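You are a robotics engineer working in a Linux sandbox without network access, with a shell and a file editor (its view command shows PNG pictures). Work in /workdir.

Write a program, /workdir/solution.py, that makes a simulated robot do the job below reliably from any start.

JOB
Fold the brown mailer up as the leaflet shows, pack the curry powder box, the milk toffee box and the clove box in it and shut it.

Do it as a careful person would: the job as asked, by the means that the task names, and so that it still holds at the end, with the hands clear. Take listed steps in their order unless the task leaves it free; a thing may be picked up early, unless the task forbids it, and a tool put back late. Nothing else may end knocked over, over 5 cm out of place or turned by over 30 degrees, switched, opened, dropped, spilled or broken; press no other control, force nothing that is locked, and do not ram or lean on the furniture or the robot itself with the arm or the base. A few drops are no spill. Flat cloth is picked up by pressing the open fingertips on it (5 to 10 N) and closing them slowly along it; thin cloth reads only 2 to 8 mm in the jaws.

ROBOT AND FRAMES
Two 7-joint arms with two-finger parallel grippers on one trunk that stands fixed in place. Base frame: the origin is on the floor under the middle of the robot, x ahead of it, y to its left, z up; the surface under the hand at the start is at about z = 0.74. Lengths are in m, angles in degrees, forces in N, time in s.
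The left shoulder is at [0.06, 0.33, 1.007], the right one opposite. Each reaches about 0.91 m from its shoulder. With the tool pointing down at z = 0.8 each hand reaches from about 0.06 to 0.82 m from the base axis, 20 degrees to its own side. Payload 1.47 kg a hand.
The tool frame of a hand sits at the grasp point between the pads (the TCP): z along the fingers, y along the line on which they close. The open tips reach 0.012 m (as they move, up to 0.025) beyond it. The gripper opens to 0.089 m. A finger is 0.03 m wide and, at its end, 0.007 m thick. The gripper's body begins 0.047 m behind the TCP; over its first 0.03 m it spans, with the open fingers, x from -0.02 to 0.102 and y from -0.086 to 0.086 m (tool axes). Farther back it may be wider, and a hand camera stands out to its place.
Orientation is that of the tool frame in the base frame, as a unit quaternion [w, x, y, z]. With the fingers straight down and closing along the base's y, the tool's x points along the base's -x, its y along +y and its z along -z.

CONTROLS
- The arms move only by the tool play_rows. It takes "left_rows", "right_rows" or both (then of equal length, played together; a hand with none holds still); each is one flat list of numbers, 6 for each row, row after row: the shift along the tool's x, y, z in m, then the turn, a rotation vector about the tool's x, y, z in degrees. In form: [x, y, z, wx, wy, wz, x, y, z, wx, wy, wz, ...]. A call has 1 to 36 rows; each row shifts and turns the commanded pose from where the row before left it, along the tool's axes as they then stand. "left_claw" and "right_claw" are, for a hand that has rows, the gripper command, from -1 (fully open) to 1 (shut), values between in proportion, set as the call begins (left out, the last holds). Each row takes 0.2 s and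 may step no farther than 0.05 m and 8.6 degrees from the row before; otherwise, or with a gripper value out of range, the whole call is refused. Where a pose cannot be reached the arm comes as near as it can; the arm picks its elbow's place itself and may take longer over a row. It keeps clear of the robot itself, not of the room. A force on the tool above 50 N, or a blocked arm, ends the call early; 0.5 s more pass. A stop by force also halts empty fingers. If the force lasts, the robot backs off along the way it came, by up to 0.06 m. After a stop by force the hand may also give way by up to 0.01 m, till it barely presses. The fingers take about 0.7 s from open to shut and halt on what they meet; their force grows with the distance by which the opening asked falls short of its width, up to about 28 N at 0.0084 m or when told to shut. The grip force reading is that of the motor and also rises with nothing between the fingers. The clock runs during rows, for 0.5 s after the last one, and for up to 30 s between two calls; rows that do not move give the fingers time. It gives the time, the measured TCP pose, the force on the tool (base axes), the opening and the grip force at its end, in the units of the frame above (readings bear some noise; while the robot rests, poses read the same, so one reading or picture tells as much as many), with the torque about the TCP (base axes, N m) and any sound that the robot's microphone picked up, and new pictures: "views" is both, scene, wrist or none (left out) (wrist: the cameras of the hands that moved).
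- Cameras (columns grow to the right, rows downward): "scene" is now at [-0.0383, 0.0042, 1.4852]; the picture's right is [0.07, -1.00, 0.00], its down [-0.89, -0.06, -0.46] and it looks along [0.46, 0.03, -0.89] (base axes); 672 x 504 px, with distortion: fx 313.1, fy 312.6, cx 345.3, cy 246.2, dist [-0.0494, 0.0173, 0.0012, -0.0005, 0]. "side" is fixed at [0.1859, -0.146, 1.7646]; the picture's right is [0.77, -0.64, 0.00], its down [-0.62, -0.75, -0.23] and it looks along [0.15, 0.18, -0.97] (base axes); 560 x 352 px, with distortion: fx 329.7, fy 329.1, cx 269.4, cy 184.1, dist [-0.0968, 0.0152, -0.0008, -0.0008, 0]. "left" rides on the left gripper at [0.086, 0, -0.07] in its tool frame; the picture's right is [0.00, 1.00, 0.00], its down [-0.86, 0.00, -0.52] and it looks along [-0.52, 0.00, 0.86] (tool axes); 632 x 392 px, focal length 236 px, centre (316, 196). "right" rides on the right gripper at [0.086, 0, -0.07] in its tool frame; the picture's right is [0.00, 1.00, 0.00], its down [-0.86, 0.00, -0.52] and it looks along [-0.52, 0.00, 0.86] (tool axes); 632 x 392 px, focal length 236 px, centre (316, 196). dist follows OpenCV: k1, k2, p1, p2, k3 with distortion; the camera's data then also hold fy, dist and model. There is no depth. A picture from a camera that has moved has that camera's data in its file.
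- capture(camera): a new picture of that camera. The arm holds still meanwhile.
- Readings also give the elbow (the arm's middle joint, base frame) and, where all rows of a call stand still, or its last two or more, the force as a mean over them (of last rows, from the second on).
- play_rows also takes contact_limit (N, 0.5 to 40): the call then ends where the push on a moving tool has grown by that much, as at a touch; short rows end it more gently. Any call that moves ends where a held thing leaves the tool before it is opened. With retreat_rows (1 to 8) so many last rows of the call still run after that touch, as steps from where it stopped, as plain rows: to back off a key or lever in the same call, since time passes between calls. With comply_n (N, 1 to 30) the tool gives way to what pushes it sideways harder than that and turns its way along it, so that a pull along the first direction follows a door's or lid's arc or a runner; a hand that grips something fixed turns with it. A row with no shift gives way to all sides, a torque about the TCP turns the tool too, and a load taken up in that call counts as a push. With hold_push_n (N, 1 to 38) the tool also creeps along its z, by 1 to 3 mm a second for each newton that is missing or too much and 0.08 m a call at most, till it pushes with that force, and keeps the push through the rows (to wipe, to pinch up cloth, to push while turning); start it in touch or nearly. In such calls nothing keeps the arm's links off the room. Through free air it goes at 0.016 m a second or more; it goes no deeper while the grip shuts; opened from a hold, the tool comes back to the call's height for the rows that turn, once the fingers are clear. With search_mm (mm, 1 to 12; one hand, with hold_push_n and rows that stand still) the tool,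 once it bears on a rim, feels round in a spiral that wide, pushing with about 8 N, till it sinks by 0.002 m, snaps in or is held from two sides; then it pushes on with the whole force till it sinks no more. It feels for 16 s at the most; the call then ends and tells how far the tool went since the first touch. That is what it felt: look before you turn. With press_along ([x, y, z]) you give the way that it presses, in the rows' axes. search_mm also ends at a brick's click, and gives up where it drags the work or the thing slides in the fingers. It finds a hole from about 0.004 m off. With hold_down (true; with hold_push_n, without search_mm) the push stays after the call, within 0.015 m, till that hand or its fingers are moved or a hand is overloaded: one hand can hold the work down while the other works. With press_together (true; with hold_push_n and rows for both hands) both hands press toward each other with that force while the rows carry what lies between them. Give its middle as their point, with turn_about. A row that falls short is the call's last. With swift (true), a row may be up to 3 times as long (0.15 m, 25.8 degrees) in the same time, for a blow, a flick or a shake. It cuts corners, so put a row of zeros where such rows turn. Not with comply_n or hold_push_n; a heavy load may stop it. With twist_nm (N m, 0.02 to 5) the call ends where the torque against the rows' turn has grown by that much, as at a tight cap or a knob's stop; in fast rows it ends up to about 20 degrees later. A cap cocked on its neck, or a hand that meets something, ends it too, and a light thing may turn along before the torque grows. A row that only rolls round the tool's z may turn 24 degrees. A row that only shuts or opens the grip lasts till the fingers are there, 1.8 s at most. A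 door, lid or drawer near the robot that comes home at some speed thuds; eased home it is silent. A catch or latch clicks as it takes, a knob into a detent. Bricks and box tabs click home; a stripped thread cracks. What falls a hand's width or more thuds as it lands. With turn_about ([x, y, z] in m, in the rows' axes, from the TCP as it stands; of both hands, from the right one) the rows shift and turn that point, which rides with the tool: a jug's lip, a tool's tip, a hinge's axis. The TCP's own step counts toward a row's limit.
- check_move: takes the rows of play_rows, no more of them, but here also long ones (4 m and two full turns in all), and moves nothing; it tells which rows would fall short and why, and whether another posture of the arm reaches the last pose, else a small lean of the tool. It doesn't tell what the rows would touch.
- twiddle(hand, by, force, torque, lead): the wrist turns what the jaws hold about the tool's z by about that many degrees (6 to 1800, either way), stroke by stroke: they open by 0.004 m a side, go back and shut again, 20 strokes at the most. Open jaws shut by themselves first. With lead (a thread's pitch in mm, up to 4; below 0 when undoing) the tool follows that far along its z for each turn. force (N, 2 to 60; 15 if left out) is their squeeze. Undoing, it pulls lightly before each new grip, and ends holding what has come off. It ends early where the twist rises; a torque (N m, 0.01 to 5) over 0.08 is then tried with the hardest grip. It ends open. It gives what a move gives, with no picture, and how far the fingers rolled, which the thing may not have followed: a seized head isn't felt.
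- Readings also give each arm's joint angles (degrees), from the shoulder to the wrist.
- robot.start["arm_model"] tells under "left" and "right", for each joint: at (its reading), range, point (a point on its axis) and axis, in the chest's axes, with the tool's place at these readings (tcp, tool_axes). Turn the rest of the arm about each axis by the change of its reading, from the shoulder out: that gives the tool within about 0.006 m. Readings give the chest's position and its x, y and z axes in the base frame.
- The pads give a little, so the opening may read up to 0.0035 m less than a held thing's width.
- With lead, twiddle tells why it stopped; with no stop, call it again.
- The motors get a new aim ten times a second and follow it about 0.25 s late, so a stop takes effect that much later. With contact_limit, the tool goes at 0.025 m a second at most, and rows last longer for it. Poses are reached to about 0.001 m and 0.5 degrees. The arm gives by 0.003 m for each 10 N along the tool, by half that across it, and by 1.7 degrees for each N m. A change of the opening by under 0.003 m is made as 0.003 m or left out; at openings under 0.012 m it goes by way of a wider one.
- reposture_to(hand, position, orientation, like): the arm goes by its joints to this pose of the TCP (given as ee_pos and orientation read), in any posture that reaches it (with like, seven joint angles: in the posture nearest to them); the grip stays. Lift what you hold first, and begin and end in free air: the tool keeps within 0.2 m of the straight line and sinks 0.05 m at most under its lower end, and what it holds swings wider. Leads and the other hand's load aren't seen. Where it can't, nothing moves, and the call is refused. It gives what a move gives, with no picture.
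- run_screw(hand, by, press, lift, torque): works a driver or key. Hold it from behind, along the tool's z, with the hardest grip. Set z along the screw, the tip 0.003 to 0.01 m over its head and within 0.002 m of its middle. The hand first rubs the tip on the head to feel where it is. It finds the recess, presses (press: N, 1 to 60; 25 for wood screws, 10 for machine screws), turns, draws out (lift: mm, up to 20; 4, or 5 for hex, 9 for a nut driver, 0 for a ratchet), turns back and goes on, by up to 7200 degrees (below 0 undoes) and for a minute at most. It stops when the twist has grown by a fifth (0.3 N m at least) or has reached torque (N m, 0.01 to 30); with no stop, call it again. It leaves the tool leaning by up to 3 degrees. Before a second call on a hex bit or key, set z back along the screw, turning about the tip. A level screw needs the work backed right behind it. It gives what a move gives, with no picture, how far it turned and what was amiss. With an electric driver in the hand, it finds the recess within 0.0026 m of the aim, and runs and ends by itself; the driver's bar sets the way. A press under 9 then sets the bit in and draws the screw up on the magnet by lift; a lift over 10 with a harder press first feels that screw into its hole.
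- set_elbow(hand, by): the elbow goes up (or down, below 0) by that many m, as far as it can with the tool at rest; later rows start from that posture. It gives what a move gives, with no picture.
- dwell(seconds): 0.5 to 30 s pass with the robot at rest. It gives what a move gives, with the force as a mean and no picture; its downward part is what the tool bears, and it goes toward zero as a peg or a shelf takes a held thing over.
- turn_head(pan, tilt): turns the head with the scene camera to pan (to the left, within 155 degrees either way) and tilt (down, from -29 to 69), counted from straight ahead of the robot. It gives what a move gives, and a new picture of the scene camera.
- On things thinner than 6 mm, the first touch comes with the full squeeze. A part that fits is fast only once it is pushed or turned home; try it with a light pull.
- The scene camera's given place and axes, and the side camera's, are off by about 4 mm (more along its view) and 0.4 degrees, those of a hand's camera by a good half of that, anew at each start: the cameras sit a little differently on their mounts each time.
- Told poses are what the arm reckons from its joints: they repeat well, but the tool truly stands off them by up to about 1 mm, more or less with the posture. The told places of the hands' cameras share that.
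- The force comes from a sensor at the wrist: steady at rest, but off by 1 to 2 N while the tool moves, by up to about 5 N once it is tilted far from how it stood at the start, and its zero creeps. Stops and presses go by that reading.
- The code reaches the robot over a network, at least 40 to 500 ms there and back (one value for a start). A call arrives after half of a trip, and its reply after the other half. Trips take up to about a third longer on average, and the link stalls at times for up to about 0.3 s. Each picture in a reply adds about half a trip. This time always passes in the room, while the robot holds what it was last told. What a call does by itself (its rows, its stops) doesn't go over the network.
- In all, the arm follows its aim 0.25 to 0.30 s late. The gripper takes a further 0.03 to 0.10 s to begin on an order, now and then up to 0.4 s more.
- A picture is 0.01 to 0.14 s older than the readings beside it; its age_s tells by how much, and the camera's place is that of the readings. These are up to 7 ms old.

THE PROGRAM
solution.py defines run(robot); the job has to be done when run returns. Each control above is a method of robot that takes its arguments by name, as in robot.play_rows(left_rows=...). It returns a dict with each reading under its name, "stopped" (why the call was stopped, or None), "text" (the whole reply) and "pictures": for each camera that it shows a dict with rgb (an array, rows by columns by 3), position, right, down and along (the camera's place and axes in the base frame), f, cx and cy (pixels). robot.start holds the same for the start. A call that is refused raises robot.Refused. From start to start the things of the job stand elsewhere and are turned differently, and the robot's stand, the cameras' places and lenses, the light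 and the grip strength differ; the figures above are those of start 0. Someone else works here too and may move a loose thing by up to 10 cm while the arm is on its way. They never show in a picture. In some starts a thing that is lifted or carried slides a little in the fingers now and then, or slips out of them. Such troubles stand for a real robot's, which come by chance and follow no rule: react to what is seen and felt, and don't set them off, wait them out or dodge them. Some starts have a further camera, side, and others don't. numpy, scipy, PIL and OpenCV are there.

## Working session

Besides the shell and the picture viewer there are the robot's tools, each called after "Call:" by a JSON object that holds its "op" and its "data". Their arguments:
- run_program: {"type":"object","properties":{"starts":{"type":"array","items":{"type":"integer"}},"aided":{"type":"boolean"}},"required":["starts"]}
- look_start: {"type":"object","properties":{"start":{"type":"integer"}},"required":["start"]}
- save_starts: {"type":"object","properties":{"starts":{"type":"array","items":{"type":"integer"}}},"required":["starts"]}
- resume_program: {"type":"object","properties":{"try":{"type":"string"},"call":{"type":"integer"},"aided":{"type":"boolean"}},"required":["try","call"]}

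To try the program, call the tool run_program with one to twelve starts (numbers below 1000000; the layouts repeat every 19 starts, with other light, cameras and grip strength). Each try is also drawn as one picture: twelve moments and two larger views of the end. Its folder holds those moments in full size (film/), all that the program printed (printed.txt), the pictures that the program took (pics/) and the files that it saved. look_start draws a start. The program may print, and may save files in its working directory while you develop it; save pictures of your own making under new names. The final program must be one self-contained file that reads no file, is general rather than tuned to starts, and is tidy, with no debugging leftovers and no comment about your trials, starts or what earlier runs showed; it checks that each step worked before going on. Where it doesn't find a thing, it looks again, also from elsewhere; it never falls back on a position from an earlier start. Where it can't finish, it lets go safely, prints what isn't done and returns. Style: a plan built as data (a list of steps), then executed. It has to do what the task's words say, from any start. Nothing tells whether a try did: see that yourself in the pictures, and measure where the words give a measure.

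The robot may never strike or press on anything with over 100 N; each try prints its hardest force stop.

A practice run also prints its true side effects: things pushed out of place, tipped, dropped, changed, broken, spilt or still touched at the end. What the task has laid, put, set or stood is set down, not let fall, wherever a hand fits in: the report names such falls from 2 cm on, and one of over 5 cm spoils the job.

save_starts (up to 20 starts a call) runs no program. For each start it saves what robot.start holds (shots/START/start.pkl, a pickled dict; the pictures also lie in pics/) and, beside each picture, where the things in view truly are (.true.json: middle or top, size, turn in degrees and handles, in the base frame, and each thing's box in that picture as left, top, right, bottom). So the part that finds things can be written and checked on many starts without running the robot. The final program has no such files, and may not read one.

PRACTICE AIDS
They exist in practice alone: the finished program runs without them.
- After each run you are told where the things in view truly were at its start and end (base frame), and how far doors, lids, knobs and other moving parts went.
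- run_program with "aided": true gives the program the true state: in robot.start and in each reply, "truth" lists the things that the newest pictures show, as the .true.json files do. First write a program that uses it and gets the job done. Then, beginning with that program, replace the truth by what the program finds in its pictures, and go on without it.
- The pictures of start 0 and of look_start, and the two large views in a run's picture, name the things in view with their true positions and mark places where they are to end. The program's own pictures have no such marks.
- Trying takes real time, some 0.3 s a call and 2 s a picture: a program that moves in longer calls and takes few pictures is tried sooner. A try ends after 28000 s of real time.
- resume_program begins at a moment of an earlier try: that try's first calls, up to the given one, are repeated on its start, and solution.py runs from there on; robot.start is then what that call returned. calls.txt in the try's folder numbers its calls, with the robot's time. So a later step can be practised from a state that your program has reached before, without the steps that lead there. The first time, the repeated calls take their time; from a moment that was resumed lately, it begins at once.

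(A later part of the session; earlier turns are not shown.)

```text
truly, at the end (base frame, m): brown mailer middle [0.402, 0.162, 0.741], turned -90.0 degrees; curry powder box middle [0.404, 0.219, 0.753], turned -1.0 degrees; brown mailer inside top [0.406, 0.162, 0.743], turned -90.0 degrees; milk toffee box middle [0.4, 0.113, 0.752], turned 1.0 degrees; clove box middle [0.402, 0.163, 0.752], turned -180.0 degrees; brown mailer left wall top middle [0.402, 0.255, 0.803], turned to 89.2 degrees (shut 90.0, open 0.0); brown mailer right wall top middle [0.401, 0.07, 0.803], turned to 84.5 degrees (shut 90.0, open 0.0); brown mailer left lid wing middle [0.403, 0.247, 0.778], turned to 89.0 degrees (shut 90.0, open 0.0); brown mailer right lid wing middle [0.402, 0.077, 0.778], turned to 89.1 degrees (shut 90.0, open 0.0); brown mailer left outer wall middle [0.402, 0.258, 0.772], turned to 89.5 degrees (shut 90.0, open 0.0); brown mailer left inner wall middle [0.402, 0.251, 0.773], turned to 90.2 degrees (shut 90.0, open 0.0); brown mailer left front ear middle [0.37, 0.255, 0.771], turned to 89.5 degrees (shut 90.0, open 0.0); brown mailer right outer wall middle [0.401, 0.066, 0.772], turned to 89.6 degrees (shut 90.0, open 0.0); brown mailer right inner wall middle [0.401, 0.073, 0.773], turned to 94.8 degrees (shut 90.0, open 0.0); brown mailer right front ear middle [0.369, 0.07, 0.771], turned to 89.5 degrees (shut 90.0, open 0.0); brown mailer left back ear middle [0.433, 0.255, 0.77], turned to 89.5 degrees (shut 90.0, open 0.0)
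truly, parts that move: brown mailer left back ear turns from 90 (shut) to 0 (open) degrees: 0 at the start, -24.3 to 132.1 on the way, 89.5 at the end; brown mailer back wall turns from 90 (shut) to 0 (open) degrees: -0 at the start, -0.1 to 147 on the way, 91.2 at the end; brown mailer left outer wall turns from 90 (shut) to 0 (open) degrees: -0 at the start, -0 to 90.4 on the way, 89.5 at the end; brown mailer left wall top turns from 90 (shut) to 0 (open) degrees: 0 at the start, 0 to 99.2 on the way, 89.2 at the end; brown mailer left lid wing turns from 90 (shut) to 0 (open) degrees: 0 at the start, 0 to 151.5 on the way, 89 at the end; brown mailer lid turns from 90 (shut) to 0 (open) degrees: -0 at the start, -1.3 to 91.2 on the way, 91.1 at the end; brown mailer left inner wall turns from 90 (shut) to 0 (open) degrees: 0 at the start, 0 to 110.3 on the way, 90.2 at the end; brown mailer left front ear turns from 90 (shut) to 0 (open) degrees: -0 at the start, -20.9 to 136.8 on the way, 89.5 at the end
fold and lock the right wall: stopped in row 5 (right hand): the force on the tool changed by as much as was asked; the commanded pose now lies on the row's line, as far along as the tool got
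The mailer is folded, packed and shut.

start 208: the program ran to its end; ended at 1343 s after 662 calls; force stops 0; side effects: none; picture: runs/080_start208/film.png
truly, at the start (base frame, m): brown mailer middle [0.381, 0.184, 0.741], turned -96.0 degrees; curry powder box middle [0.543, -0.032, 0.75], turned 82.0 degrees; brown mailer inside top [0.385, 0.183, 0.743], turned -96.0 degrees; milk toffee box middle [0.314, -0.115, 0.749], turned 70.0 degrees; clove box middle [0.432, -0.071, 0.749], turned 10.0 degrees; brown mailer right inner wall middle [0.362, -0.009, 0.741], turned to 0.0 degrees (shut 90.0, open 0.0); brown mailer right wall top middle [0.365, 0.024, 0.741], turned to 0.0 degrees (shut 90.0, open 0.0); brown mailer right back ear middle [0.454, 0.058, 0.741], turned to 0.0 degrees (shut 90.0, open 0.0); cup lid middle [0.485, -0.272, 0.746], turned 90.0 degrees; brown mailer right outer wall middle [0.368, 0.058, 0.741], turned to -0.0 degrees (shut 90.0, open 0.0); brown mailer right lid wing middle [0.543, 0.06, 0.741], turned to 0.0 degrees (shut 90.0, open 0.0); cup lid middle [0.567, -0.25, 0.746], turned 90.0 degrees; brown mailer back wall middle [0.467, 0.175, 0.741], turned to -0.0 degrees (shut 90.0, open 0.0); brown mailer left outer wall middle [0.393, 0.309, 0.741], turned to -0.0 degrees (shut 90.0, open 0.0); brown mailer left back ear middle [0.477, 0.292, 0.741], turned to 0.0 degrees (shut 90.0, open 0.0); brown mailer front wall middle [0.294, 0.192, 0.741], turned to 0.0 degrees (shut 90.0, open 0.0)
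truly, at the end (base frame, m): brown mailer middle [0.384, 0.234, 0.741], turned -110.0 degrees; brown mailer inside top [0.387, 0.233, 0.743], turned -110.0 degrees; milk toffee box middle [0.366, 0.181, 0.752], turned 162.0 degrees; clove box middle [0.396, 0.23, 0.752], turned -19.0 degrees; brown mailer left wall top middle [0.415, 0.321, 0.803], turned to 87.4 degrees (shut 90.0, open 0.0); brown mailer right wall top middle [0.352, 0.147, 0.803], turned to 83.1 degrees (shut 90.0, open 0.0); brown mailer left lid wing middle [0.413, 0.313, 0.778], turned to 89.9 degrees (shut 90.0, open 0.0); brown mailer right lid wing middle [0.355, 0.154, 0.778], turned to 89.4 degrees (shut 90.0, open 0.0); brown mailer left outer wall middle [0.416, 0.324, 0.772], turned to 89.5 degrees (shut 90.0, open 0.0); brown mailer right outer wall middle [0.351, 0.144, 0.772], turned to 89.6 degrees (shut 90.0, open 0.0); brown mailer right inner wall middle [0.353, 0.15, 0.773], turned to 96.2 degrees (shut 90.0, open 0.0); brown mailer left inner wall middle [0.414, 0.318, 0.773], turned to 91.9 degrees (shut 90.0, open 0.0); brown mailer left front ear middle [0.385, 0.332, 0.771], turned to 89.5 degrees (shut 90.0, open 0.0); brown mailer right front ear middle [0.322, 0.158, 0.771], turned to 89.5 degrees (shut 90.0, open 0.0); brown mailer left back ear middle [0.444, 0.311, 0.77], turned to 89.5 degrees (shut 90.0, open 0.0); brown mailer right back ear middle [0.381, 0.136, 0.77], turned to 89.5 degrees (shut 90.0, open 0.0)
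truly, parts that move: brown mailer right inner wall turns from 90 (shut) to 0 (open) degrees: 0 at the start, 0 to 109.5 on the way, 96.2 at the end; brown mailer right wall top turns from 90 (shut) to 0 (open) degrees: 0 at the start, -1 to 98.5 on the way, 83.1 at the end; brown mailer right back ear turns from 90 (shut) to 0 (open) degrees: 0 at the start, -23.7 to 133.1 on the way, 89.5 at the end; brown mailer right outer wall turns from 90 (shut) to 0 (open) degrees: -0 at the start, -2.5 to 90.4 on the way, 89.6 at the end; brown mailer right lid wing turns from 90 (shut) to 0 (open) degrees: 0 at the start, 0 to 152.8 on the way, 89.4 at the end; brown mailer back wall turns from 90 (shut) to 0 (open) degrees: -0 at the start, -0 to 146.8 on the way, 91.2 at the end; brown mailer left outer wall turns from 90 (shut) to 0 (open) degrees: -0 at the start, -0 to 90.4 on the way, 89.5 at the end; brown mailer left back ear turns from 90 (shut) to 0 (open) degrees: 0 at the start, -23.7 to 133 on the way, 89.5 at the end
The mailer is folded, packed and shut.

start 209: the program ran to its end; ended at 1059 s after 507 calls; force stops 0; side effects: none; picture: runs/080_start209/film.png
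truly, at the start (base frame, m): brown mailer middle [0.329, 0.158, 0.741], turned -57.0 degrees; curry powder box middle [0.385, -0.202, 0.75], turned 142.0 degrees; brown mailer inside top [0.332, 0.16, 0.743], turned -57.0 degrees; milk toffee box middle [0.482, -0.196, 0.749], turned 102.0 degrees; clove box middle [0.242, -0.149, 0.749], turned -91.0 degrees; cup lid middle [0.567, -0.35, 0.746], turned 90.0 degrees; brown mailer back wall middle [0.402, 0.205, 0.741], turned to -0.0 degrees (shut 90.0, open 0.0); cup lid middle [0.485, -0.372, 0.746], turned 90.0 degrees; brown mailer right back ear middle [0.465, 0.106, 0.741], turned to 0.0 degrees (shut 90.0, open 0.0); brown mailer lid middle [0.473, 0.252, 0.741], turned to -0.0 degrees (shut 90.0, open 0.0); brown mailer right lid wing middle [0.532, 0.162, 0.741], turned to 0.0 degrees (shut 90.0, open 0.0); cup lid middle [0.481, -0.454, 0.746], turned 90.0 degrees; brown mailer right outer wall middle [0.398, 0.052, 0.741], turned to -0.0 degrees (shut 90.0, open 0.0); brown mailer left back ear middle [0.337, 0.303, 0.741], turned to 0.0 degrees (shut 90.0, open 0.0); brown mailer right wall top middle [0.416, 0.023, 0.741], turned to 0.0 degrees (shut 90.0, open 0.0); brown mailer left lid wing middle [0.416, 0.342, 0.741], turned to 0.0 degrees (shut 90.0, open 0.0)
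truly, at the end (base frame, m): brown mailer middle [0.368, 0.061, 0.741], turned -83.0 degrees; curry powder box middle [0.386, -0.208, 0.75], turned 145.0 degrees; brown mailer inside top [0.372, 0.061, 0.743], turned -83.0 degrees; milk toffee box middle [0.482, -0.196, 0.749], turned 102.0 degrees; clove box middle [0.242, -0.149, 0.749], turned -91.0 degrees; brown mailer tuck flap middle [0.467, 0.073, 0.935], turned to 0.9 degrees (shut 90.0, open 0.0); brown mailer right lid wing middle [0.463, -0.035, 0.855], turned to 0.1 degrees (shut 90.0, open 0.0); brown mailer left lid wing middle [0.436, 0.177, 0.855], turned to -0.0 degrees (shut 90.0, open 0.0); brown mailer left inner wall middle [0.354, 0.176, 0.822], turned to 11.6 degrees (shut 90.0, open 0.0); brown mailer lid middle [0.45, 0.071, 0.855], turned to 0.7 degrees (shut 90.0, open 0.0); brown mailer left wall top middle [0.352, 0.192, 0.793], turned to 57.9 degrees (shut 90.0, open 0.0); brown mailer right front ear middle [0.344, -0.039, 0.774], turned to 82.4 degrees (shut 90.0, open 0.0); brown mailer right back ear middle [0.419, -0.031, 0.775], turned to 78.0 degrees (shut 90.0, open 0.0); brown mailer left front ear middle [0.32, 0.152, 0.774], turned to 81.6 degrees (shut 90.0, open 0.0); brown mailer left outer wall middle [0.354, 0.175, 0.766], turned to 51.8 degrees (shut 90.0, open 0.0); brown mailer left back ear middle [0.395, 0.163, 0.775], turned to 78.0 degrees (shut 90.0, open 0.0)
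truly, parts that move: brown mailer back wall turns from 90 (shut) to 0 (open) degrees: -0 at the start, -0 to 146.3 on the way, 76.9 at the end; brown mailer right back ear turns from 90 (shut) to 0 (open) degrees: 0 at the start, -22.4 to 134.4 on the way, 78 at the end; brown mailer lid turns from 90 (shut) to 0 (open) degrees: -0 at the start, -0.1 to 14.3 on the way, 0.7 at the end; brown mailer right lid wing turns from 90 (shut) to 0 (open) degrees: 0 at the start, 0 to 0.2 on the way, 0.1 at the end; brown mailer right outer wall turns from 90 (shut) to 0 (open) degrees: -0 at the start, -2.8 to 0.7 on the way, 0.1 at the end; brown mailer left back ear turns from 90 (shut) to 0 (open) degrees: 0 at the start, -22.4 to 133.7 on the way, 78 at the end; brown mailer right wall top turns from 90 (shut) to 0 (open) degrees: 0 at the start, -1.1 to 0.6 on the way, -0.2 at the end; brown mailer left lid wing turns from 90 (shut) to 0 (open) degrees: 0 at the start, 0 to 0 on the way, -0 at the end
fold and lock the left wall: the left hand did not get where it was sent
making room to fold and lock the right wall: stopped in row 3 (left hand): the force on the tool changed by as much as was asked; the commanded pose now lies on the row's line, as far along as the tool got
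fold and lock the right wall: stopped in row 3 (left hand): the force on the tool changed by as much as was asked; the commanded pose now lies on the row's line, as far along as the tool got
making room to fold and lock the right wall: stopped in row 3 (left hand): the force on the tool changed by as much as was asked; the commanded pose now lies on the row's line, as far along as the tool got
fold and lock the right wall: stopped in row 3 (left hand): the force on the tool changed by as much as was asked; the commanded pose now lies on the row's line, as far along as the tool got
making room to fold and lock the right wall: stopped in row 3 (left hand): the force on the tool changed by as much as was asked; the commanded pose now lies on the row's line, as far along as the tool got
fold and lock the right wall: stopped in row 3 (left hand): the force on the tool changed by as much as was asked; the commanded pose now lies on the row's line, as far along as the tool got
making room to fold and lock the right wall: stopped in row 3 (left hand): the force on the tool changed by as much as was asked; the commanded pose now lies on the row's line, as far along as the tool got
fold and lock the right wall: stopped in row 3 (left hand): the force on the tool changed by as much as was asked; the commanded pose now lies on the row's line, as far along as the tool got
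making room to fold and lock the right wall: stopped in row 3 (left hand): the force on the tool changed by as much as was asked; the commanded pose now lies on the row's line, as far along as the tool got
fold and lock the right wall: stopped in row 3 (left hand): the force on the tool changed by as much as was asked; the commanded pose now lies on the row's line, as far along as the tool got
Not done: fold and lock the right wall; pack the curry powder box; pack the milk toffee box; pack the clove box; fold the left wing in; fold the right wing in; fold the flap; shut the lid

start 210: the program ran to its end; ended at 1680 s after 723 calls; force stops 0; side effects: none; picture: runs/080_start210/film.png
truly, at the start (base frame, m): brown mailer middle [0.395, 0.163, 0.741], turned -125.0 degrees; curry powder box middle [0.577, -0.196, 0.75], turned -175.0 degrees; brown mailer inside top [0.398, 0.161, 0.743], turned -125.0 degrees; milk toffee box middle [0.464, -0.135, 0.749], turned 69.0 degrees; clove box middle [0.366, -0.2, 0.749], turned 35.0 degrees; brown mailer back wall middle [0.467, 0.113, 0.741], turned to -0.0 degrees (shut 90.0, open 0.0); brown mailer left back ear middle [0.532, 0.211, 0.741], turned to 0.0 degrees (shut 90.0, open 0.0); brown mailer lid middle [0.537, 0.065, 0.741], turned to -0.0 degrees (shut 90.0, open 0.0); brown mailer right back ear middle [0.399, 0.018, 0.741], turned to 0.0 degrees (shut 90.0, open 0.0); brown mailer left outer wall middle [0.467, 0.267, 0.741], turned to -0.0 degrees (shut 90.0, open 0.0); brown mailer front wall middle [0.324, 0.212, 0.741], turned to 0.0 degrees (shut 90.0, open 0.0); brown mailer right outer wall middle [0.323, 0.059, 0.741], turned to -0.0 degrees (shut 90.0, open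 0.0); brown mailer left lid wing middle [0.598, 0.153, 0.741], turned to 0.0 degrees (shut 90.0, open 0.0); brown mailer left wall top middle [0.486, 0.295, 0.741], turned to 0.0 degrees (shut 90.0, open 0.0); brown mailer right lid wing middle [0.477, -0.023, 0.741], turned to 0.0 degrees (shut 90.0, open 0.0); brown mailer right wall top middle [0.304, 0.031, 0.741], turned to 0.0 degrees (shut 90.0, open 0.0)
truly, at the end (base frame, m): brown mailer middle [0.404, 0.113, 0.741], turned -86.0 degrees; brown mailer inside top [0.408, 0.113, 0.743], turned -86.0 degrees; milk toffee box middle [0.408, 0.061, 0.752], turned -175.0 degrees; clove box middle [0.406, 0.114, 0.752], turned -176.0 degrees; brown mailer right wall top middle [0.411, 0.021, 0.803], turned to 86.0 degrees (shut 90.0, open 0.0); brown mailer left wall top middle [0.397, 0.206, 0.803], turned to 87.6 degrees (shut 90.0, open 0.0); brown mailer right lid wing middle [0.411, 0.029, 0.778], turned to 89.3 degrees (shut 90.0, open 0.0); brown mailer left lid wing middle [0.398, 0.197, 0.778], turned to 90.8 degrees (shut 90.0, open 0.0); brown mailer right outer wall middle [0.411, 0.017, 0.772], turned to 89.6 degrees (shut 90.0, open 0.0); brown mailer left outer wall middle [0.396, 0.209, 0.772], turned to 89.5 degrees (shut 90.0, open 0.0); brown mailer right inner wall middle [0.41, 0.024, 0.773], turned to 93.3 degrees (shut 90.0, open 0.0); brown mailer right front ear middle [0.379, 0.018, 0.771], turned to 89.5 degrees (shut 90.0, open 0.0); brown mailer left inner wall middle [0.397, 0.202, 0.773], turned to 91.7 degrees (shut 90.0, open 0.0); brown mailer left front ear middle [0.365, 0.203, 0.771], turned to 89.5 degrees (shut 90.0, open 0.0); brown mailer right back ear middle [0.441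, 0.023, 0.77], turned to 89.5 degrees (shut 90.0, open 0.0); brown mailer left back ear middle [0.427, 0.208, 0.77], turned to 89.5 degrees (shut 90.0, open 0.0)
truly, parts that move: brown mailer back wall turns from 90 (shut) to 0 (open) degrees: -0 at the start, -0.1 to 146.9 on the way, 91.2 at the end; brown mailer left back ear turns from 90 (shut) to 0 (open) degrees: 0 at the start, -23.9 to 132.7 on the way, 89.5 at the end; brown mailer lid turns from 90 (shut) to 0 (open) degrees: -0 at the start, -1 to 91.2 on the way, 91 at the end; brown mailer right back ear turns from 90 (shut) to 0 (open) degrees: 0 at the start, -23.9 to 134.1 on the way, 89.5 at the end; brown mailer left outer wall turns from 90 (shut) to 0 (open) degrees: -0 at the start, -0 to 90.4 on the way, 89.5 at the end; brown mailer front wall turns from 90 (shut) to 0 (open) degrees: 0 at the start, 0 to 143.5 on the way, 89.2 at the end; brown mailer right outer wall turns from 90 (shut) to 0 (open) degrees: -0 at the start, -2 to 90.4 on the way, 89.6 at the end; brown mailer left lid wing turns from 90 (shut) to 0 (open) degrees: 0 at the start, 0 to 154.6 on the way, 90.8 at the end
raise the front wall: the right hand did not get where it was sent
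pack the milk toffee box: stopped in row 5 (right hand): the held thing left the tool; the commanded pose is now the measured one
The mailer is folded, packed and shut.

start 211: the program ran to its end; ended at 1469 s after 670 calls; force stops 0; side effects: none; picture: runs/080_start211/film.png
truly, at the start (base frame, m): brown mailer middle [0.31, 0.188, 0.741], turned -72.0 degrees; curry powder box middle [0.281, -0.125, 0.75], turned -23.0 degrees; brown mailer inside top [0.314, 0.189, 0.743], turned -72.0 degrees; milk toffee box middle [0.381, -0.119, 0.749], turned -111.0 degrees; clove box middle [0.472, -0.105, 0.749], turned 95.0 degrees; cup lid middle [0.567, -0.3, 0.746], turned 90.0 degrees; cup lid middle [0.485, -0.322, 0.746], turned 90.0 degrees; cup lid middle [0.481, -0.404, 0.746], turned 90.0 degrees; box cover middle [0.65, -0.452, 0.767], turned 90.0 degrees; cup lid middle [0.485, -0.485, 0.746], turned 90.0 degrees; brown mailer back wall middle [0.392, 0.216, 0.741], turned to -0.0 degrees (shut 90.0, open 0.0); brown mailer lid middle [0.473, 0.243, 0.741], turned to -0.0 degrees (shut 90.0, open 0.0); brown mailer left back ear middle [0.354, 0.326, 0.741], turned to 0.0 degrees (shut 90.0, open 0.0); brown mailer left lid wing middle [0.44, 0.344, 0.741], turned to 0.0 degrees (shut 90.0, open 0.0); brown mailer left outer wall middle [0.27, 0.308, 0.741], turned to -0.0 degrees (shut 90.0, open 0.0); brown mailer right back ear middle [0.428, 0.104, 0.741], turned to 0.0 degrees (shut 90.0, open 0.0)
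truly, at the end (base frame, m): brown mailer middle [0.402, 0.16, 0.741], turned -78.0 degrees; curry powder box middle [0.392, 0.215, 0.753], turned 12.0 degrees; brown mailer inside top [0.406, 0.161, 0.743], turned -78.0 degrees; milk toffee box middle [0.415, 0.105, 0.752], turned 15.0 degrees; clove box middle [0.402, 0.16, 0.752], turned -168.0 degrees; brown mailer right wall top middle [0.422, 0.069, 0.803], turned to 82.6 degrees (shut 90.0, open 0.0); brown mailer left wall top middle [0.382, 0.251, 0.803], turned to 86.1 degrees (shut 90.0, open 0.0); brown mailer left lid wing middle [0.385, 0.243, 0.778], turned to 89.7 degrees (shut 90.0, open 0.0); brown mailer right lid wing middle [0.42, 0.078, 0.778], turned to 90.3 degrees (shut 90.0, open 0.0); brown mailer left outer wall middle [0.382, 0.254, 0.772], turned to 89.6 degrees (shut 90.0, open 0.0); brown mailer right outer wall middle [0.422, 0.066, 0.772], turned to 89.6 degrees (shut 90.0, open 0.0); brown mailer right inner wall middle [0.421, 0.073, 0.773], turned to 96.6 degrees (shut 90.0, open 0.0); brown mailer left inner wall middle [0.383, 0.247, 0.773], turned to 93.2 degrees (shut 90.0, open 0.0); brown mailer right front ear middle [0.39, 0.063, 0.771], turned to 89.5 degrees (shut 90.0, open 0.0); brown mailer left front ear middle [0.351, 0.244, 0.771], turned to 89.5 degrees (shut 90.0, open 0.0); brown mailer left back ear middle [0.412, 0.257, 0.77], turned to 89.5 degrees (shut 90.0, open 0.0)
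truly, parts that move: brown mailer back wall turns from 90 (shut) to 0 (open) degrees: -0 at the start, -0 to 145.8 on the way, 91.2 at the end; brown mailer lid turns from 90 (shut) to 0 (open) degrees: -0 at the start, -1.3 to 91.2 on the way, 91.1 at the end; brown mailer left back ear turns from 90 (shut) to 0 (open) degrees: 0 at the start, -21.3 to 135.7 on the way, 89.5 at the end; brown mailer left lid wing turns from 90 (shut) to 0 (open) degrees: 0 at the start, 0 to 153.2 on the way, 89.7 at the end; brown mailer left outer wall turns from 90 (shut) to 0 (open) degrees: -0 at the start, -0 to 90.4 on the way, 89.6 at the end; brown mailer right back ear turns from 90 (shut) to 0 (open) degrees: 0 at the start, -21.3 to 134.9 on the way, 89.5 at the end; brown mailer left inner wall turns from 90 (shut) to 0 (open) degrees: 0 at the start, 0 to 109.7 on the way, 93.2 at the end; brown mailer right inner wall turns from 90 (shut) to 0 (open) degrees: 0 at the start, 0 to 108.5 on the way, 96.6 at the end
pack the clove box: stopped in row 19 (right hand): the held thing left the tool; the commanded pose is now the measured one
The mailer is folded, packed and shut.

start 212: the program ran to its end; ended at 1411 s after 657 calls; force stops 0; side effects: none; picture: runs/080_start212/film.png
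truly, at the start (base frame, m): brown mailer middle [0.341, 0.214, 0.741], turned -70.0 degrees; curry powder box middle [0.281, -0.033, 0.75], turned -108.0 degrees; brown mailer inside top [0.345, 0.215, 0.743], turned -70.0 degrees; milk toffee box middle [0.473, -0.087, 0.749], turned 85.0 degrees; clove box middle [0.355, -0.174, 0.749], turned 33.0 degrees; brown mailer back wall middle [0.423, 0.244, 0.741], turned to -0.0 degrees (shut 90.0, open 0.0); brown mailer left back ear middle [0.382, 0.354, 0.741], turned to 0.0 degrees (shut 90.0, open 0.0); brown mailer left outer wall middle [0.298, 0.333, 0.741], turned to -0.0 degrees (shut 90.0, open 0.0); brown mailer lid middle [0.503, 0.273, 0.741], turned to -0.0 degrees (shut 90.0, open 0.0); cup lid middle [0.485, -0.322, 0.746], turned 90.0 degrees; brown mailer left lid wing middle [0.468, 0.373, 0.741], turned to 0.0 degrees (shut 90.0, open 0.0); brown mailer left wall top middle [0.287, 0.365, 0.741], turned to 0.0 degrees (shut 90.0, open 0.0); brown mailer front wall middle [0.26, 0.185, 0.741], turned to 0.0 degrees (shut 90.0, open 0.0); brown mailer right inner wall middle [0.407, 0.032, 0.741], turned to 0.0 degrees (shut 90.0, open 0.0); brown mailer right back ear middle [0.462, 0.133, 0.741], turned to 0.0 degrees (shut 90.0, open 0.0); cup lid middle [0.567, -0.3, 0.746], turned 90.0 degrees
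truly, at the end (base frame, m): brown mailer middle [0.4, 0.165, 0.741], turned -89.0 degrees; curry powder box middle [0.407, 0.221, 0.753], turned -1.0 degrees; brown mailer inside top [0.404, 0.165, 0.743], turned -89.0 degrees; milk toffee box middle [0.408, 0.109, 0.752], turned -172.0 degrees; clove box middle [0.403, 0.165, 0.752], turned -179.0 degrees; brown mailer left wall top middle [0.399, 0.257, 0.803], turned to 87.1 degrees (shut 90.0, open 0.0); brown mailer right wall top middle [0.402, 0.072, 0.803], turned to 82.7 degrees (shut 90.0, open 0.0); brown mailer left lid wing middle [0.4, 0.249, 0.778], turned to 91.2 degrees (shut 90.0, open 0.0); brown mailer right lid wing middle [0.402, 0.08, 0.778], turned to 89.7 degrees (shut 90.0, open 0.0); brown mailer left outer wall middle [0.399, 0.261, 0.772], turned to 89.6 degrees (shut 90.0, open 0.0); brown mailer left inner wall middle [0.4, 0.254, 0.773], turned to 92.2 degrees (shut 90.0, open 0.0); brown mailer right outer wall middle [0.402, 0.069, 0.772], turned to 89.6 degrees (shut 90.0, open 0.0); brown mailer left front ear middle [0.368, 0.257, 0.771], turned to 89.5 degrees (shut 90.0, open 0.0); brown mailer right inner wall middle [0.401, 0.076, 0.773], turned to 96.6 degrees (shut 90.0, open 0.0); brown mailer right front ear middle [0.37, 0.072, 0.771], turned to 89.5 degrees (shut 90.0, open 0.0); brown mailer left back ear middle [0.43, 0.258, 0.77], turned to 89.5 degrees (shut 90.0, open 0.0)
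truly, parts that move: brown mailer back wall turns from 90 (shut) to 0 (open) degrees: -0 at the start, -0 to 146.4 on the way, 91.2 at the end; brown mailer left back ear turns from 90 (shut) to 0 (open) degrees: 0 at the start, -22.8 to 135.8 on the way, 89.5 at the end; brown mailer left outer wall turns from 90 (shut) to 0 (open) degrees: -0 at the start, -0 to 90.4 on the way, 89.6 at the end; brown mailer lid turns from 90 (shut) to 0 (open) degrees: -0 at the start, -1.3 to 91.2 on the way, 91.1 at the end; brown mailer left lid wing turns from 90 (shut) to 0 (open) degrees: 0 at the start, 0 to 155.5 on the way, 91.2 at the end; brown mailer left wall top turns from 90 (shut) to 0 (open) degrees: 0 at the start, 0 to 99.1 on the way, 87.1 at the end; brown mailer front wall turns from 90 (shut) to 0 (open) degrees: 0 at the start, 0 to 143.2 on the way, 89.2 at the end; brown mailer right inner wall turns from 90 (shut) to 0 (open) degrees: 0 at the start, 0 to 109.6 on the way, 96.6 at the end
The mailer is folded, packed and shut.

start 213: the program ran to its end; ended at 1288 s after 614 calls; force stops 0; side effects: none; picture: runs/080_start213/film.png
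truly, at the start (base frame, m): brown mailer middle [0.438, 0.212, 0.741], turned -113.0 degrees; curry powder box middle [0.377, -0.115, 0.75], turned -113.0 degrees; brown mailer inside top [0.442, 0.21, 0.743], turned -113.0 degrees; milk toffee box middle [0.469, -0.125, 0.749], turned -71.0 degrees; clove box middle [0.556, -0.093, 0.749], turned 137.0 degrees; brown mailer front wall middle [0.358, 0.245, 0.741], turned to 0.0 degrees (shut 90.0, open 0.0); brown mailer left front ear middle [0.404, 0.353, 0.741], turned to -0.0 degrees (shut 90.0, open 0.0); brown mailer left outer wall middle [0.487, 0.329, 0.741], turned to -0.0 degrees (shut 90.0, open 0.0); brown mailer right front ear middle [0.314, 0.136, 0.741], turned to -0.0 degrees (shut 90.0, open 0.0); brown mailer back wall middle [0.518, 0.178, 0.741], turned to -0.0 degrees (shut 90.0, open 0.0); brown mailer right outer wall middle [0.389, 0.095, 0.741], turned to -0.0 degrees (shut 90.0, open 0.0); brown mailer right inner wall middle [0.363, 0.033, 0.741], turned to 0.0 degrees (shut 90.0, open 0.0); brown mailer left wall top middle [0.5, 0.36, 0.741], turned to 0.0 degrees (shut 90.0, open 0.0); brown mailer right back ear middle [0.472, 0.07, 0.741], turned to 0.0 degrees (shut 90.0, open 0.0); brown mailer left back ear middle [0.562, 0.287, 0.741], turned to 0.0 degrees (shut 90.0, open 0.0); brown mailer right lid wing middle [0.556, 0.046, 0.741], turned to 0.0 degrees (shut 90.0, open 0.0)
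truly, at the end (base frame, m): brown mailer middle [0.4, 0.17, 0.741], turned -89.0 degrees; curry powder box middle [0.403, 0.226, 0.753], turned 1.0 degrees; brown mailer inside top [0.404, 0.17, 0.743], turned -89.0 degrees; milk toffee box middle [0.403, 0.112, 0.752], turned 4.0 degrees; clove box middle [0.4, 0.17, 0.752], turned -179.0 degrees; brown mailer left wall top middle [0.398, 0.263, 0.803], turned to 89.1 degrees (shut 90.0, open 0.0); brown mailer right wall top middle [0.402, 0.077, 0.803], turned to 81.6 degrees (shut 90.0, open 0.0); brown mailer left lid wing middle [0.399, 0.255, 0.778], turned to 89.3 degrees (shut 90.0, open 0.0); brown mailer right lid wing middle [0.402, 0.085, 0.778], turned to 89.0 degrees (shut 90.0, open 0.0); brown mailer left outer wall middle [0.398, 0.266, 0.772], turned to 89.5 degrees (shut 90.0, open 0.0); brown mailer right outer wall middle [0.402, 0.074, 0.772], turned to 89.6 degrees (shut 90.0, open 0.0); brown mailer right inner wall middle [0.402, 0.081, 0.774], turned to 97.6 degrees (shut 90.0, open 0.0); brown mailer left inner wall middle [0.398, 0.259, 0.773], turned to 90.3 degrees (shut 90.0, open 0.0); brown mailer left front ear middle [0.366, 0.262, 0.771], turned to 89.5 degrees (shut 90.0, open 0.0); brown mailer right front ear middle [0.37, 0.077, 0.771], turned to 89.5 degrees (shut 90.0, open 0.0); brown mailer left back ear middle [0.429, 0.263, 0.77], turned to 89.5 degrees (shut 90.0, open 0.0)
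truly, parts that move: brown mailer front wall turns from 90 (shut) to 0 (open) degrees: 0 at the start, 0 to 142.7 on the way, 89.2 at the end; brown mailer left front ear turns from 90 (shut) to 0 (open) degrees: -0 at the start, -17.4 to 140.8 on the way, 89.5 at the end; brown mailer left outer wall turns from 90 (shut) to 0 (open) degrees: -0 at the start, -0 to 90.4 on the way, 89.5 at the end; brown mailer right front ear turns from 90 (shut) to 0 (open) degrees: -0 at the start, -17.4 to 137.4 on the way, 89.5 at the end; brown mailer back wall turns from 90 (shut) to 0 (open) degrees: -0 at the start, -0 to 146.7 on the way, 91.2 at the end; brown mailer right outer wall turns from 90 (shut) to 0 (open) degrees: -0 at the start, -2.3 to 90.4 on the way, 89.6 at the end; brown mailer right inner wall turns from 90 (shut) to 0 (open) degrees: 0 at the start, 0 to 109.4 on the way, 97.6 at the end; brown mailer left wall top turns from 90 (shut) to 0 (open) degrees: 0 at the start, 0 to 99 on the way, 89.1 at the end
The mailer is folded, packed and shut.
```

View /workdir/runs/080_start209/film.png

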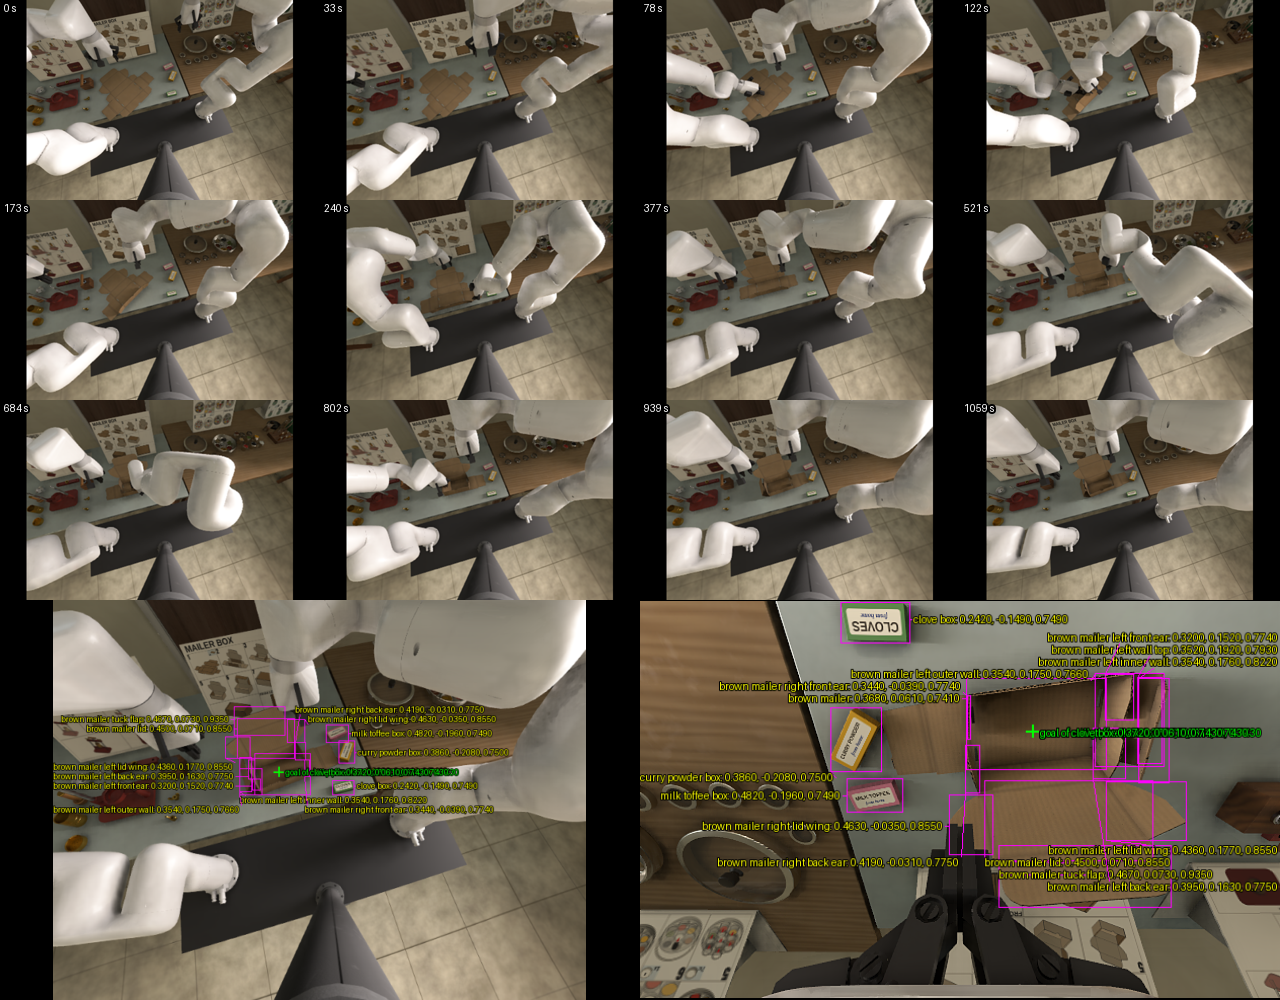

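```bash
cd /workdir && cat src/c_arms.py && ls runs/080_start209 && head -c 600 runs/080_start209/calls.txt
```

```text
# ---------------------------------------------------------------- arms

# Postures in which the arms work clear of their joints' limits, named by where the elbow is.
POSTURES = {
    LEFT: {"up": [46, -41, -44, 120, -27, 92, -170], "out": [68, -58, -49, 118, -41, 104, -155]},
    RIGHT: {"in": [-32, -30, 54, 112, 24, 86, -165], "out": [-54, 50, 122, 110, -41, 99, -108]},
}


def attitude(azimuth, lean_x, lean_y):
    """The tool's axes. A hand's pose is [x, y, z, azimuth, lean x, lean y].

    The azimuth is that of the camera's side of the hand, and the lean is the way in which the top
    of the hand is tipped from upright.
    """
    tipped = Rotation.from_rotvec([-lean_y, lean_x, 0], degrees=True).as_matrix()
    return tipped @ about_z(azimuth) @ np.diag([1.0, -1, -1])


def finger_reach(gap):
    """How far the fingertips stand out beyond the tool's centre at this opening."""
    return np.sqrt(55 ** 2 - (gap / 2 - 9) ** 2) - 29.4


class Slipped(Snag):
    """What the hand carried has left the fingers."""


class Hand:
    def __init__(self, arms, side):
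        self.arms, self.side, self.name, self.camera = arms, side, SIDE_NAME[side], Camera()
        self.aim, self.posture = np.array([0, 0, 0, -180.0 * side, 0, 0]), None
        self.resync()
        self.gap = self.opening()

    def reading(self, key):
        return self.arms.reply[f"{self.name}_{key}"]

    def opening(self):
        return 1000 * self.reading("finger_gap")

    def measured(self):
        axes = Rotation.from_quat(np.roll(self.reading("orientation"), -1)).as_matrix()
        up = -axes[:, 2]
        lean = up[:2] / max(np.hypot(*up[:2]), 1e-9) * np.degrees(np.arccos(np.clip(up[2], -1, 1)))
        level = attitude(0, *lean).T @ axes
        azimuth = self.aim[3] + wrapped(np.degrees(np.arctan2(-level[1, 0], level[0, 0])) - self.aim[3])
        return np.array([*(1000 * np.array(self.reading("ee_pos"))), azimuth, *lean])

    def resync(self):
        self.aim = self.measured()

    def tip(self, frame, at=(0, 0, 0)):
        pose = self.measured()
        return frame.from_base(pose[:3] + attitude(*pose[3:]) @ np.add(at, [0, 0, finger_reach(self.opening())]))

    def force(self, frame):
        mean = self.arms.reply.get(f"{self.name}_mean force", self.reading("contact_force"))
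        return np.array(mean) @ frame.axes

    def shifted(self, frame, *step):
        return self.aim + [*(frame.axes @ step), 0, 0, 0]

    def go(self, *poses, gap=None, **options):
        """Move through the poses, or stay; True if a touch ended the move."""
        return self.arms.play({self: poses}, {} if gap is None else {self: gap}, **options)

    def push(self, force, direction, *poses, **options):
        """Keep up a push in a direction of the base frame while moving through the poses."""
        along = attitude(*self.aim[3:]).T @ direction / np.linalg.norm(direction)
        self.go(*poses, hold_push_n=force, press_along=along.tolist(), exact=False, **options)
        self.resync()

    def bear_down(self, force, rest=8):
        self.push(force, [0, 0, -1], rest=rest, hold_down=True)

    def rise(self, height):
        self.resync()
        self.go(self.aim + [0, 0, 8, 0, 0, 0], self.aim + [0, 0, height, 0, 0, 0], step=20, exact=False)
        self.resync()

    def strayed(self):
        """Whether the arm of the upright hand has drifted out of its posture."""
        return bool(self.posture) and np.any(
            abs(np.subtract(self.reading("joint angles"), self.posture))[[2, 4, 5]] > [60, 16, 70])

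    def reposture(self, pose):
        """Take up the posture at this pose; an arm that finds no way there stays as it is."""
        turn = np.roll(Rotation.from_matrix(attitude(*pose[3:])).as_quat(), 1)
        with contextlib.suppress(self.arms.robot.Refused):
            self.arms.call("reposture_to", hand=self.name, position=(pose[:3] / 1000).tolist(),
                           orientation=turn.tolist(), like=self.posture)
            self.aim = pose
        self.resync()

    def keep_elbow(self, lowest=-1, highest=1):
        """Bring the elbow between these heights (m) over the shoulder."""
        height = self.reading("elbow")[2] - self.arms.reply["chest position"][2]
        by = np.clip(height, lowest, highest) - height
        if abs(by) > 0.01:
            self.arms.call("set_elbow", hand=self.name, by=float(by))

    def brace(self):
        """Move the elbow: the left one down, as on top it makes a push unsteady; the right one up, off the neck."""
        self.keep_elbow(*((-1, 0.145) if self.side == LEFT else (0.26, 1)))

    def swing_round(self, pose):
        """Turn the upright hand a long way to this pose, by halves, so that the elbow does not sink meanwhile."""
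        for share in (0.6, 0.5, 1):
            self.go(self.aim + share * (pose - self.aim))
            self.brace()

    def release(self, gap):
        """Stop bearing down, then open the fingers."""
        load = self.reading("contact_force")[2]
        if load > 6:
            self.go(self.aim + [0, 0, 0.27 * load, 0, 0, 0], step=3, exact=False)
        self.go(gap=gap, rest=3, exact=False)
        self.resync()


class Stance:
    """Makes the poses that put the point `at` of a hand (tool axes, from between its tips) on places in a frame."""

    def __init__(self, hand, frame, azimuth, lean=(0, 0), at=(0, 0, 0), gap=0):
        self.hand, self.frame = hand, frame
        self.usual = {"azimuth": azimuth, "lean": lean, "at": at, "gap": gap}

    def __call__(self, *place, **changes):
        azimuth, lean, at, gap = (self.usual | changes).values()
        angles = [azimuth + self.frame.yaw, *(self.frame.axes[:2, :2] @ lean)]
        centre = self.frame.to_base(place) - attitude(*angles) @ np.add(at, [0, 0, finger_reach(gap)])
        return np.array([*centre, *angles])


class Arms:
    MOST_ROWS = 36

    def __init__(self, robot):
        self.robot, self.reply, self.clicks = robot, robot.start, 0
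        self.hands = {side: Hand(self, side) for side in (LEFT, RIGHT)}

    def call(self, control, **arguments):
        self.reply = getattr(self.robot, control)(**arguments)
        self.clicks += (self.reply.get("heard") or "").count("click")

    def dwell(self, seconds):
        self.call("dwell", seconds=seconds)

    @staticmethod
    def paths(goals, step, turn, rest):
        """For each hand the poses after each row, all hands passing their goals together."""
        paths = {hand: [hand.aim] for hand in goals}
        for index in range(max(map(len, goals.values()))):
            legs = {hand: (paths[hand][-1], poses[min(index, len(poses) - 1)] if len(poses) else hand.aim)
                    for hand, poses in goals.items()}
            rows = 1
            for a, b in legs.values():
                angle = np.degrees(Rotation.from_matrix(attitude(*a[3:]).T @ attitude(*b[3:])).magnitude())
                angle = max(angle, np.linalg.norm(b[3:] - a[3:]))
                rows = max(rows, int(np.ceil(max(np.linalg.norm(b[:3] - a[:3]) / step, angle / turn) - 1e-6)))
            for hand, (a, b) in legs.items():
                paths[hand] += list(np.linspace(a, b, rows + 1)[1:])
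        return {hand: path[1:] + path[-1:] * max(rest, len(path) == 1) for hand, path in paths.items()}

    def play(self, goals, gaps=None, step=40, turn=8, rest=0, touch=None, guard=None, carrying=False,
             exact=True, **options):
        """Move the hands through their goals in rows of at most step and turn, then rest for some rows.

        The move ends at a push of `touch` newtons and gives True; a push of `guard` newtons is a snag.
        """
        for hand, poses in goals.items():
            unloaded = np.linalg.norm(hand.reading("contact_force")) < 3.5
            if len(poses) and unloaded and np.linalg.norm((hand.measured() - hand.aim)[:3]) > 1.8:
                hand.resync()
        paths = self.paths(goals, step, turn, rest)
        if touch or guard:
            options["contact_limit"] = touch or guard
        for hand, gap in (gaps or {}).items():
            hand.gap = gap
            options[f"{hand.name}_claw"] = float(np.interp(gap, [0, 17.5, 44.5, 88.9], [1, 0.6, 0, -1]))
        first, done, restarts = next(iter(paths)), 0, 0
        while done < len(paths[first]):
            for hand, path in paths.items():
                rows = []
                for pose in path[done:done + self.MOST_ROWS]:
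                    axes = attitude(*hand.aim[3:])
                    rows += (axes.T @ (pose - hand.aim)[:3] / 1000).tolist()
                    rows += Rotation.from_matrix(axes.T @ attitude(*pose[3:])).as_rotvec(degrees=True).tolist()
                    hand.aim = pose
                options[f"{hand.name}_rows"] = rows
            self.call("play_rows", **options)
            stopped = self.reply["stopped"]
            if not stopped:
                done += self.MOST_ROWS
                continue
            for hand in paths:
                hand.resync()
            if touch and "as much as" in stopped:
                return True
            if "held thing" not in stopped or restarts == 4:
                raise Snag(stopped)
            if carrying:
                raise Slipped(stopped)
            restarts += 1
            done += int(np.argmin(np.linalg.norm(paths[first][done:done + self.MOST_ROWS] - first.aim, axis=1)))
        for hand in paths:
            miss = hand.measured() - hand.aim
            if exact and (np.linalg.norm(miss[:3]) > 10 or np.linalg.norm(miss[3:]) > 6):
                hand.resync()
                raise Snag(f"the {hand.name} hand did not get where it was sent")
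        return False


calls.txt
film
film.png
pics
printed.txt
solution.py
1 0.2 s capture
2 4.0 s play_rows
3 6.0 s play_rows
4 7.5 s play_rows
5 7.8 s capture
6 10.3 s play_rows
7 14.4 s play_rows
8 17.4 s play_rows
9 19.1 s play_rows
10 19.4 s capture
11 23.1 s play_rows
12 23.4 s capture
13 27.0 s play_rows
14 27.3 s capture
15 32.9 s play_rows
16 35.5 s play_rows
17 35.9 s capture
18 39.5 s play_rows
19 39.9 s capture
20 43.5 s play_rows
21 43.8 s capture
22 49.5 s play_rows
23 52.2 s play_rows
24 54.0 s play_rows
25 55.3 s reposture_to
26 57.3 s play_rows
27 57.6 s capture
28 59.9 s play_rows
29 61.8 s play_rows
30 62.9 s reposture_to
31 65.0 s play_rows
32 71.
```

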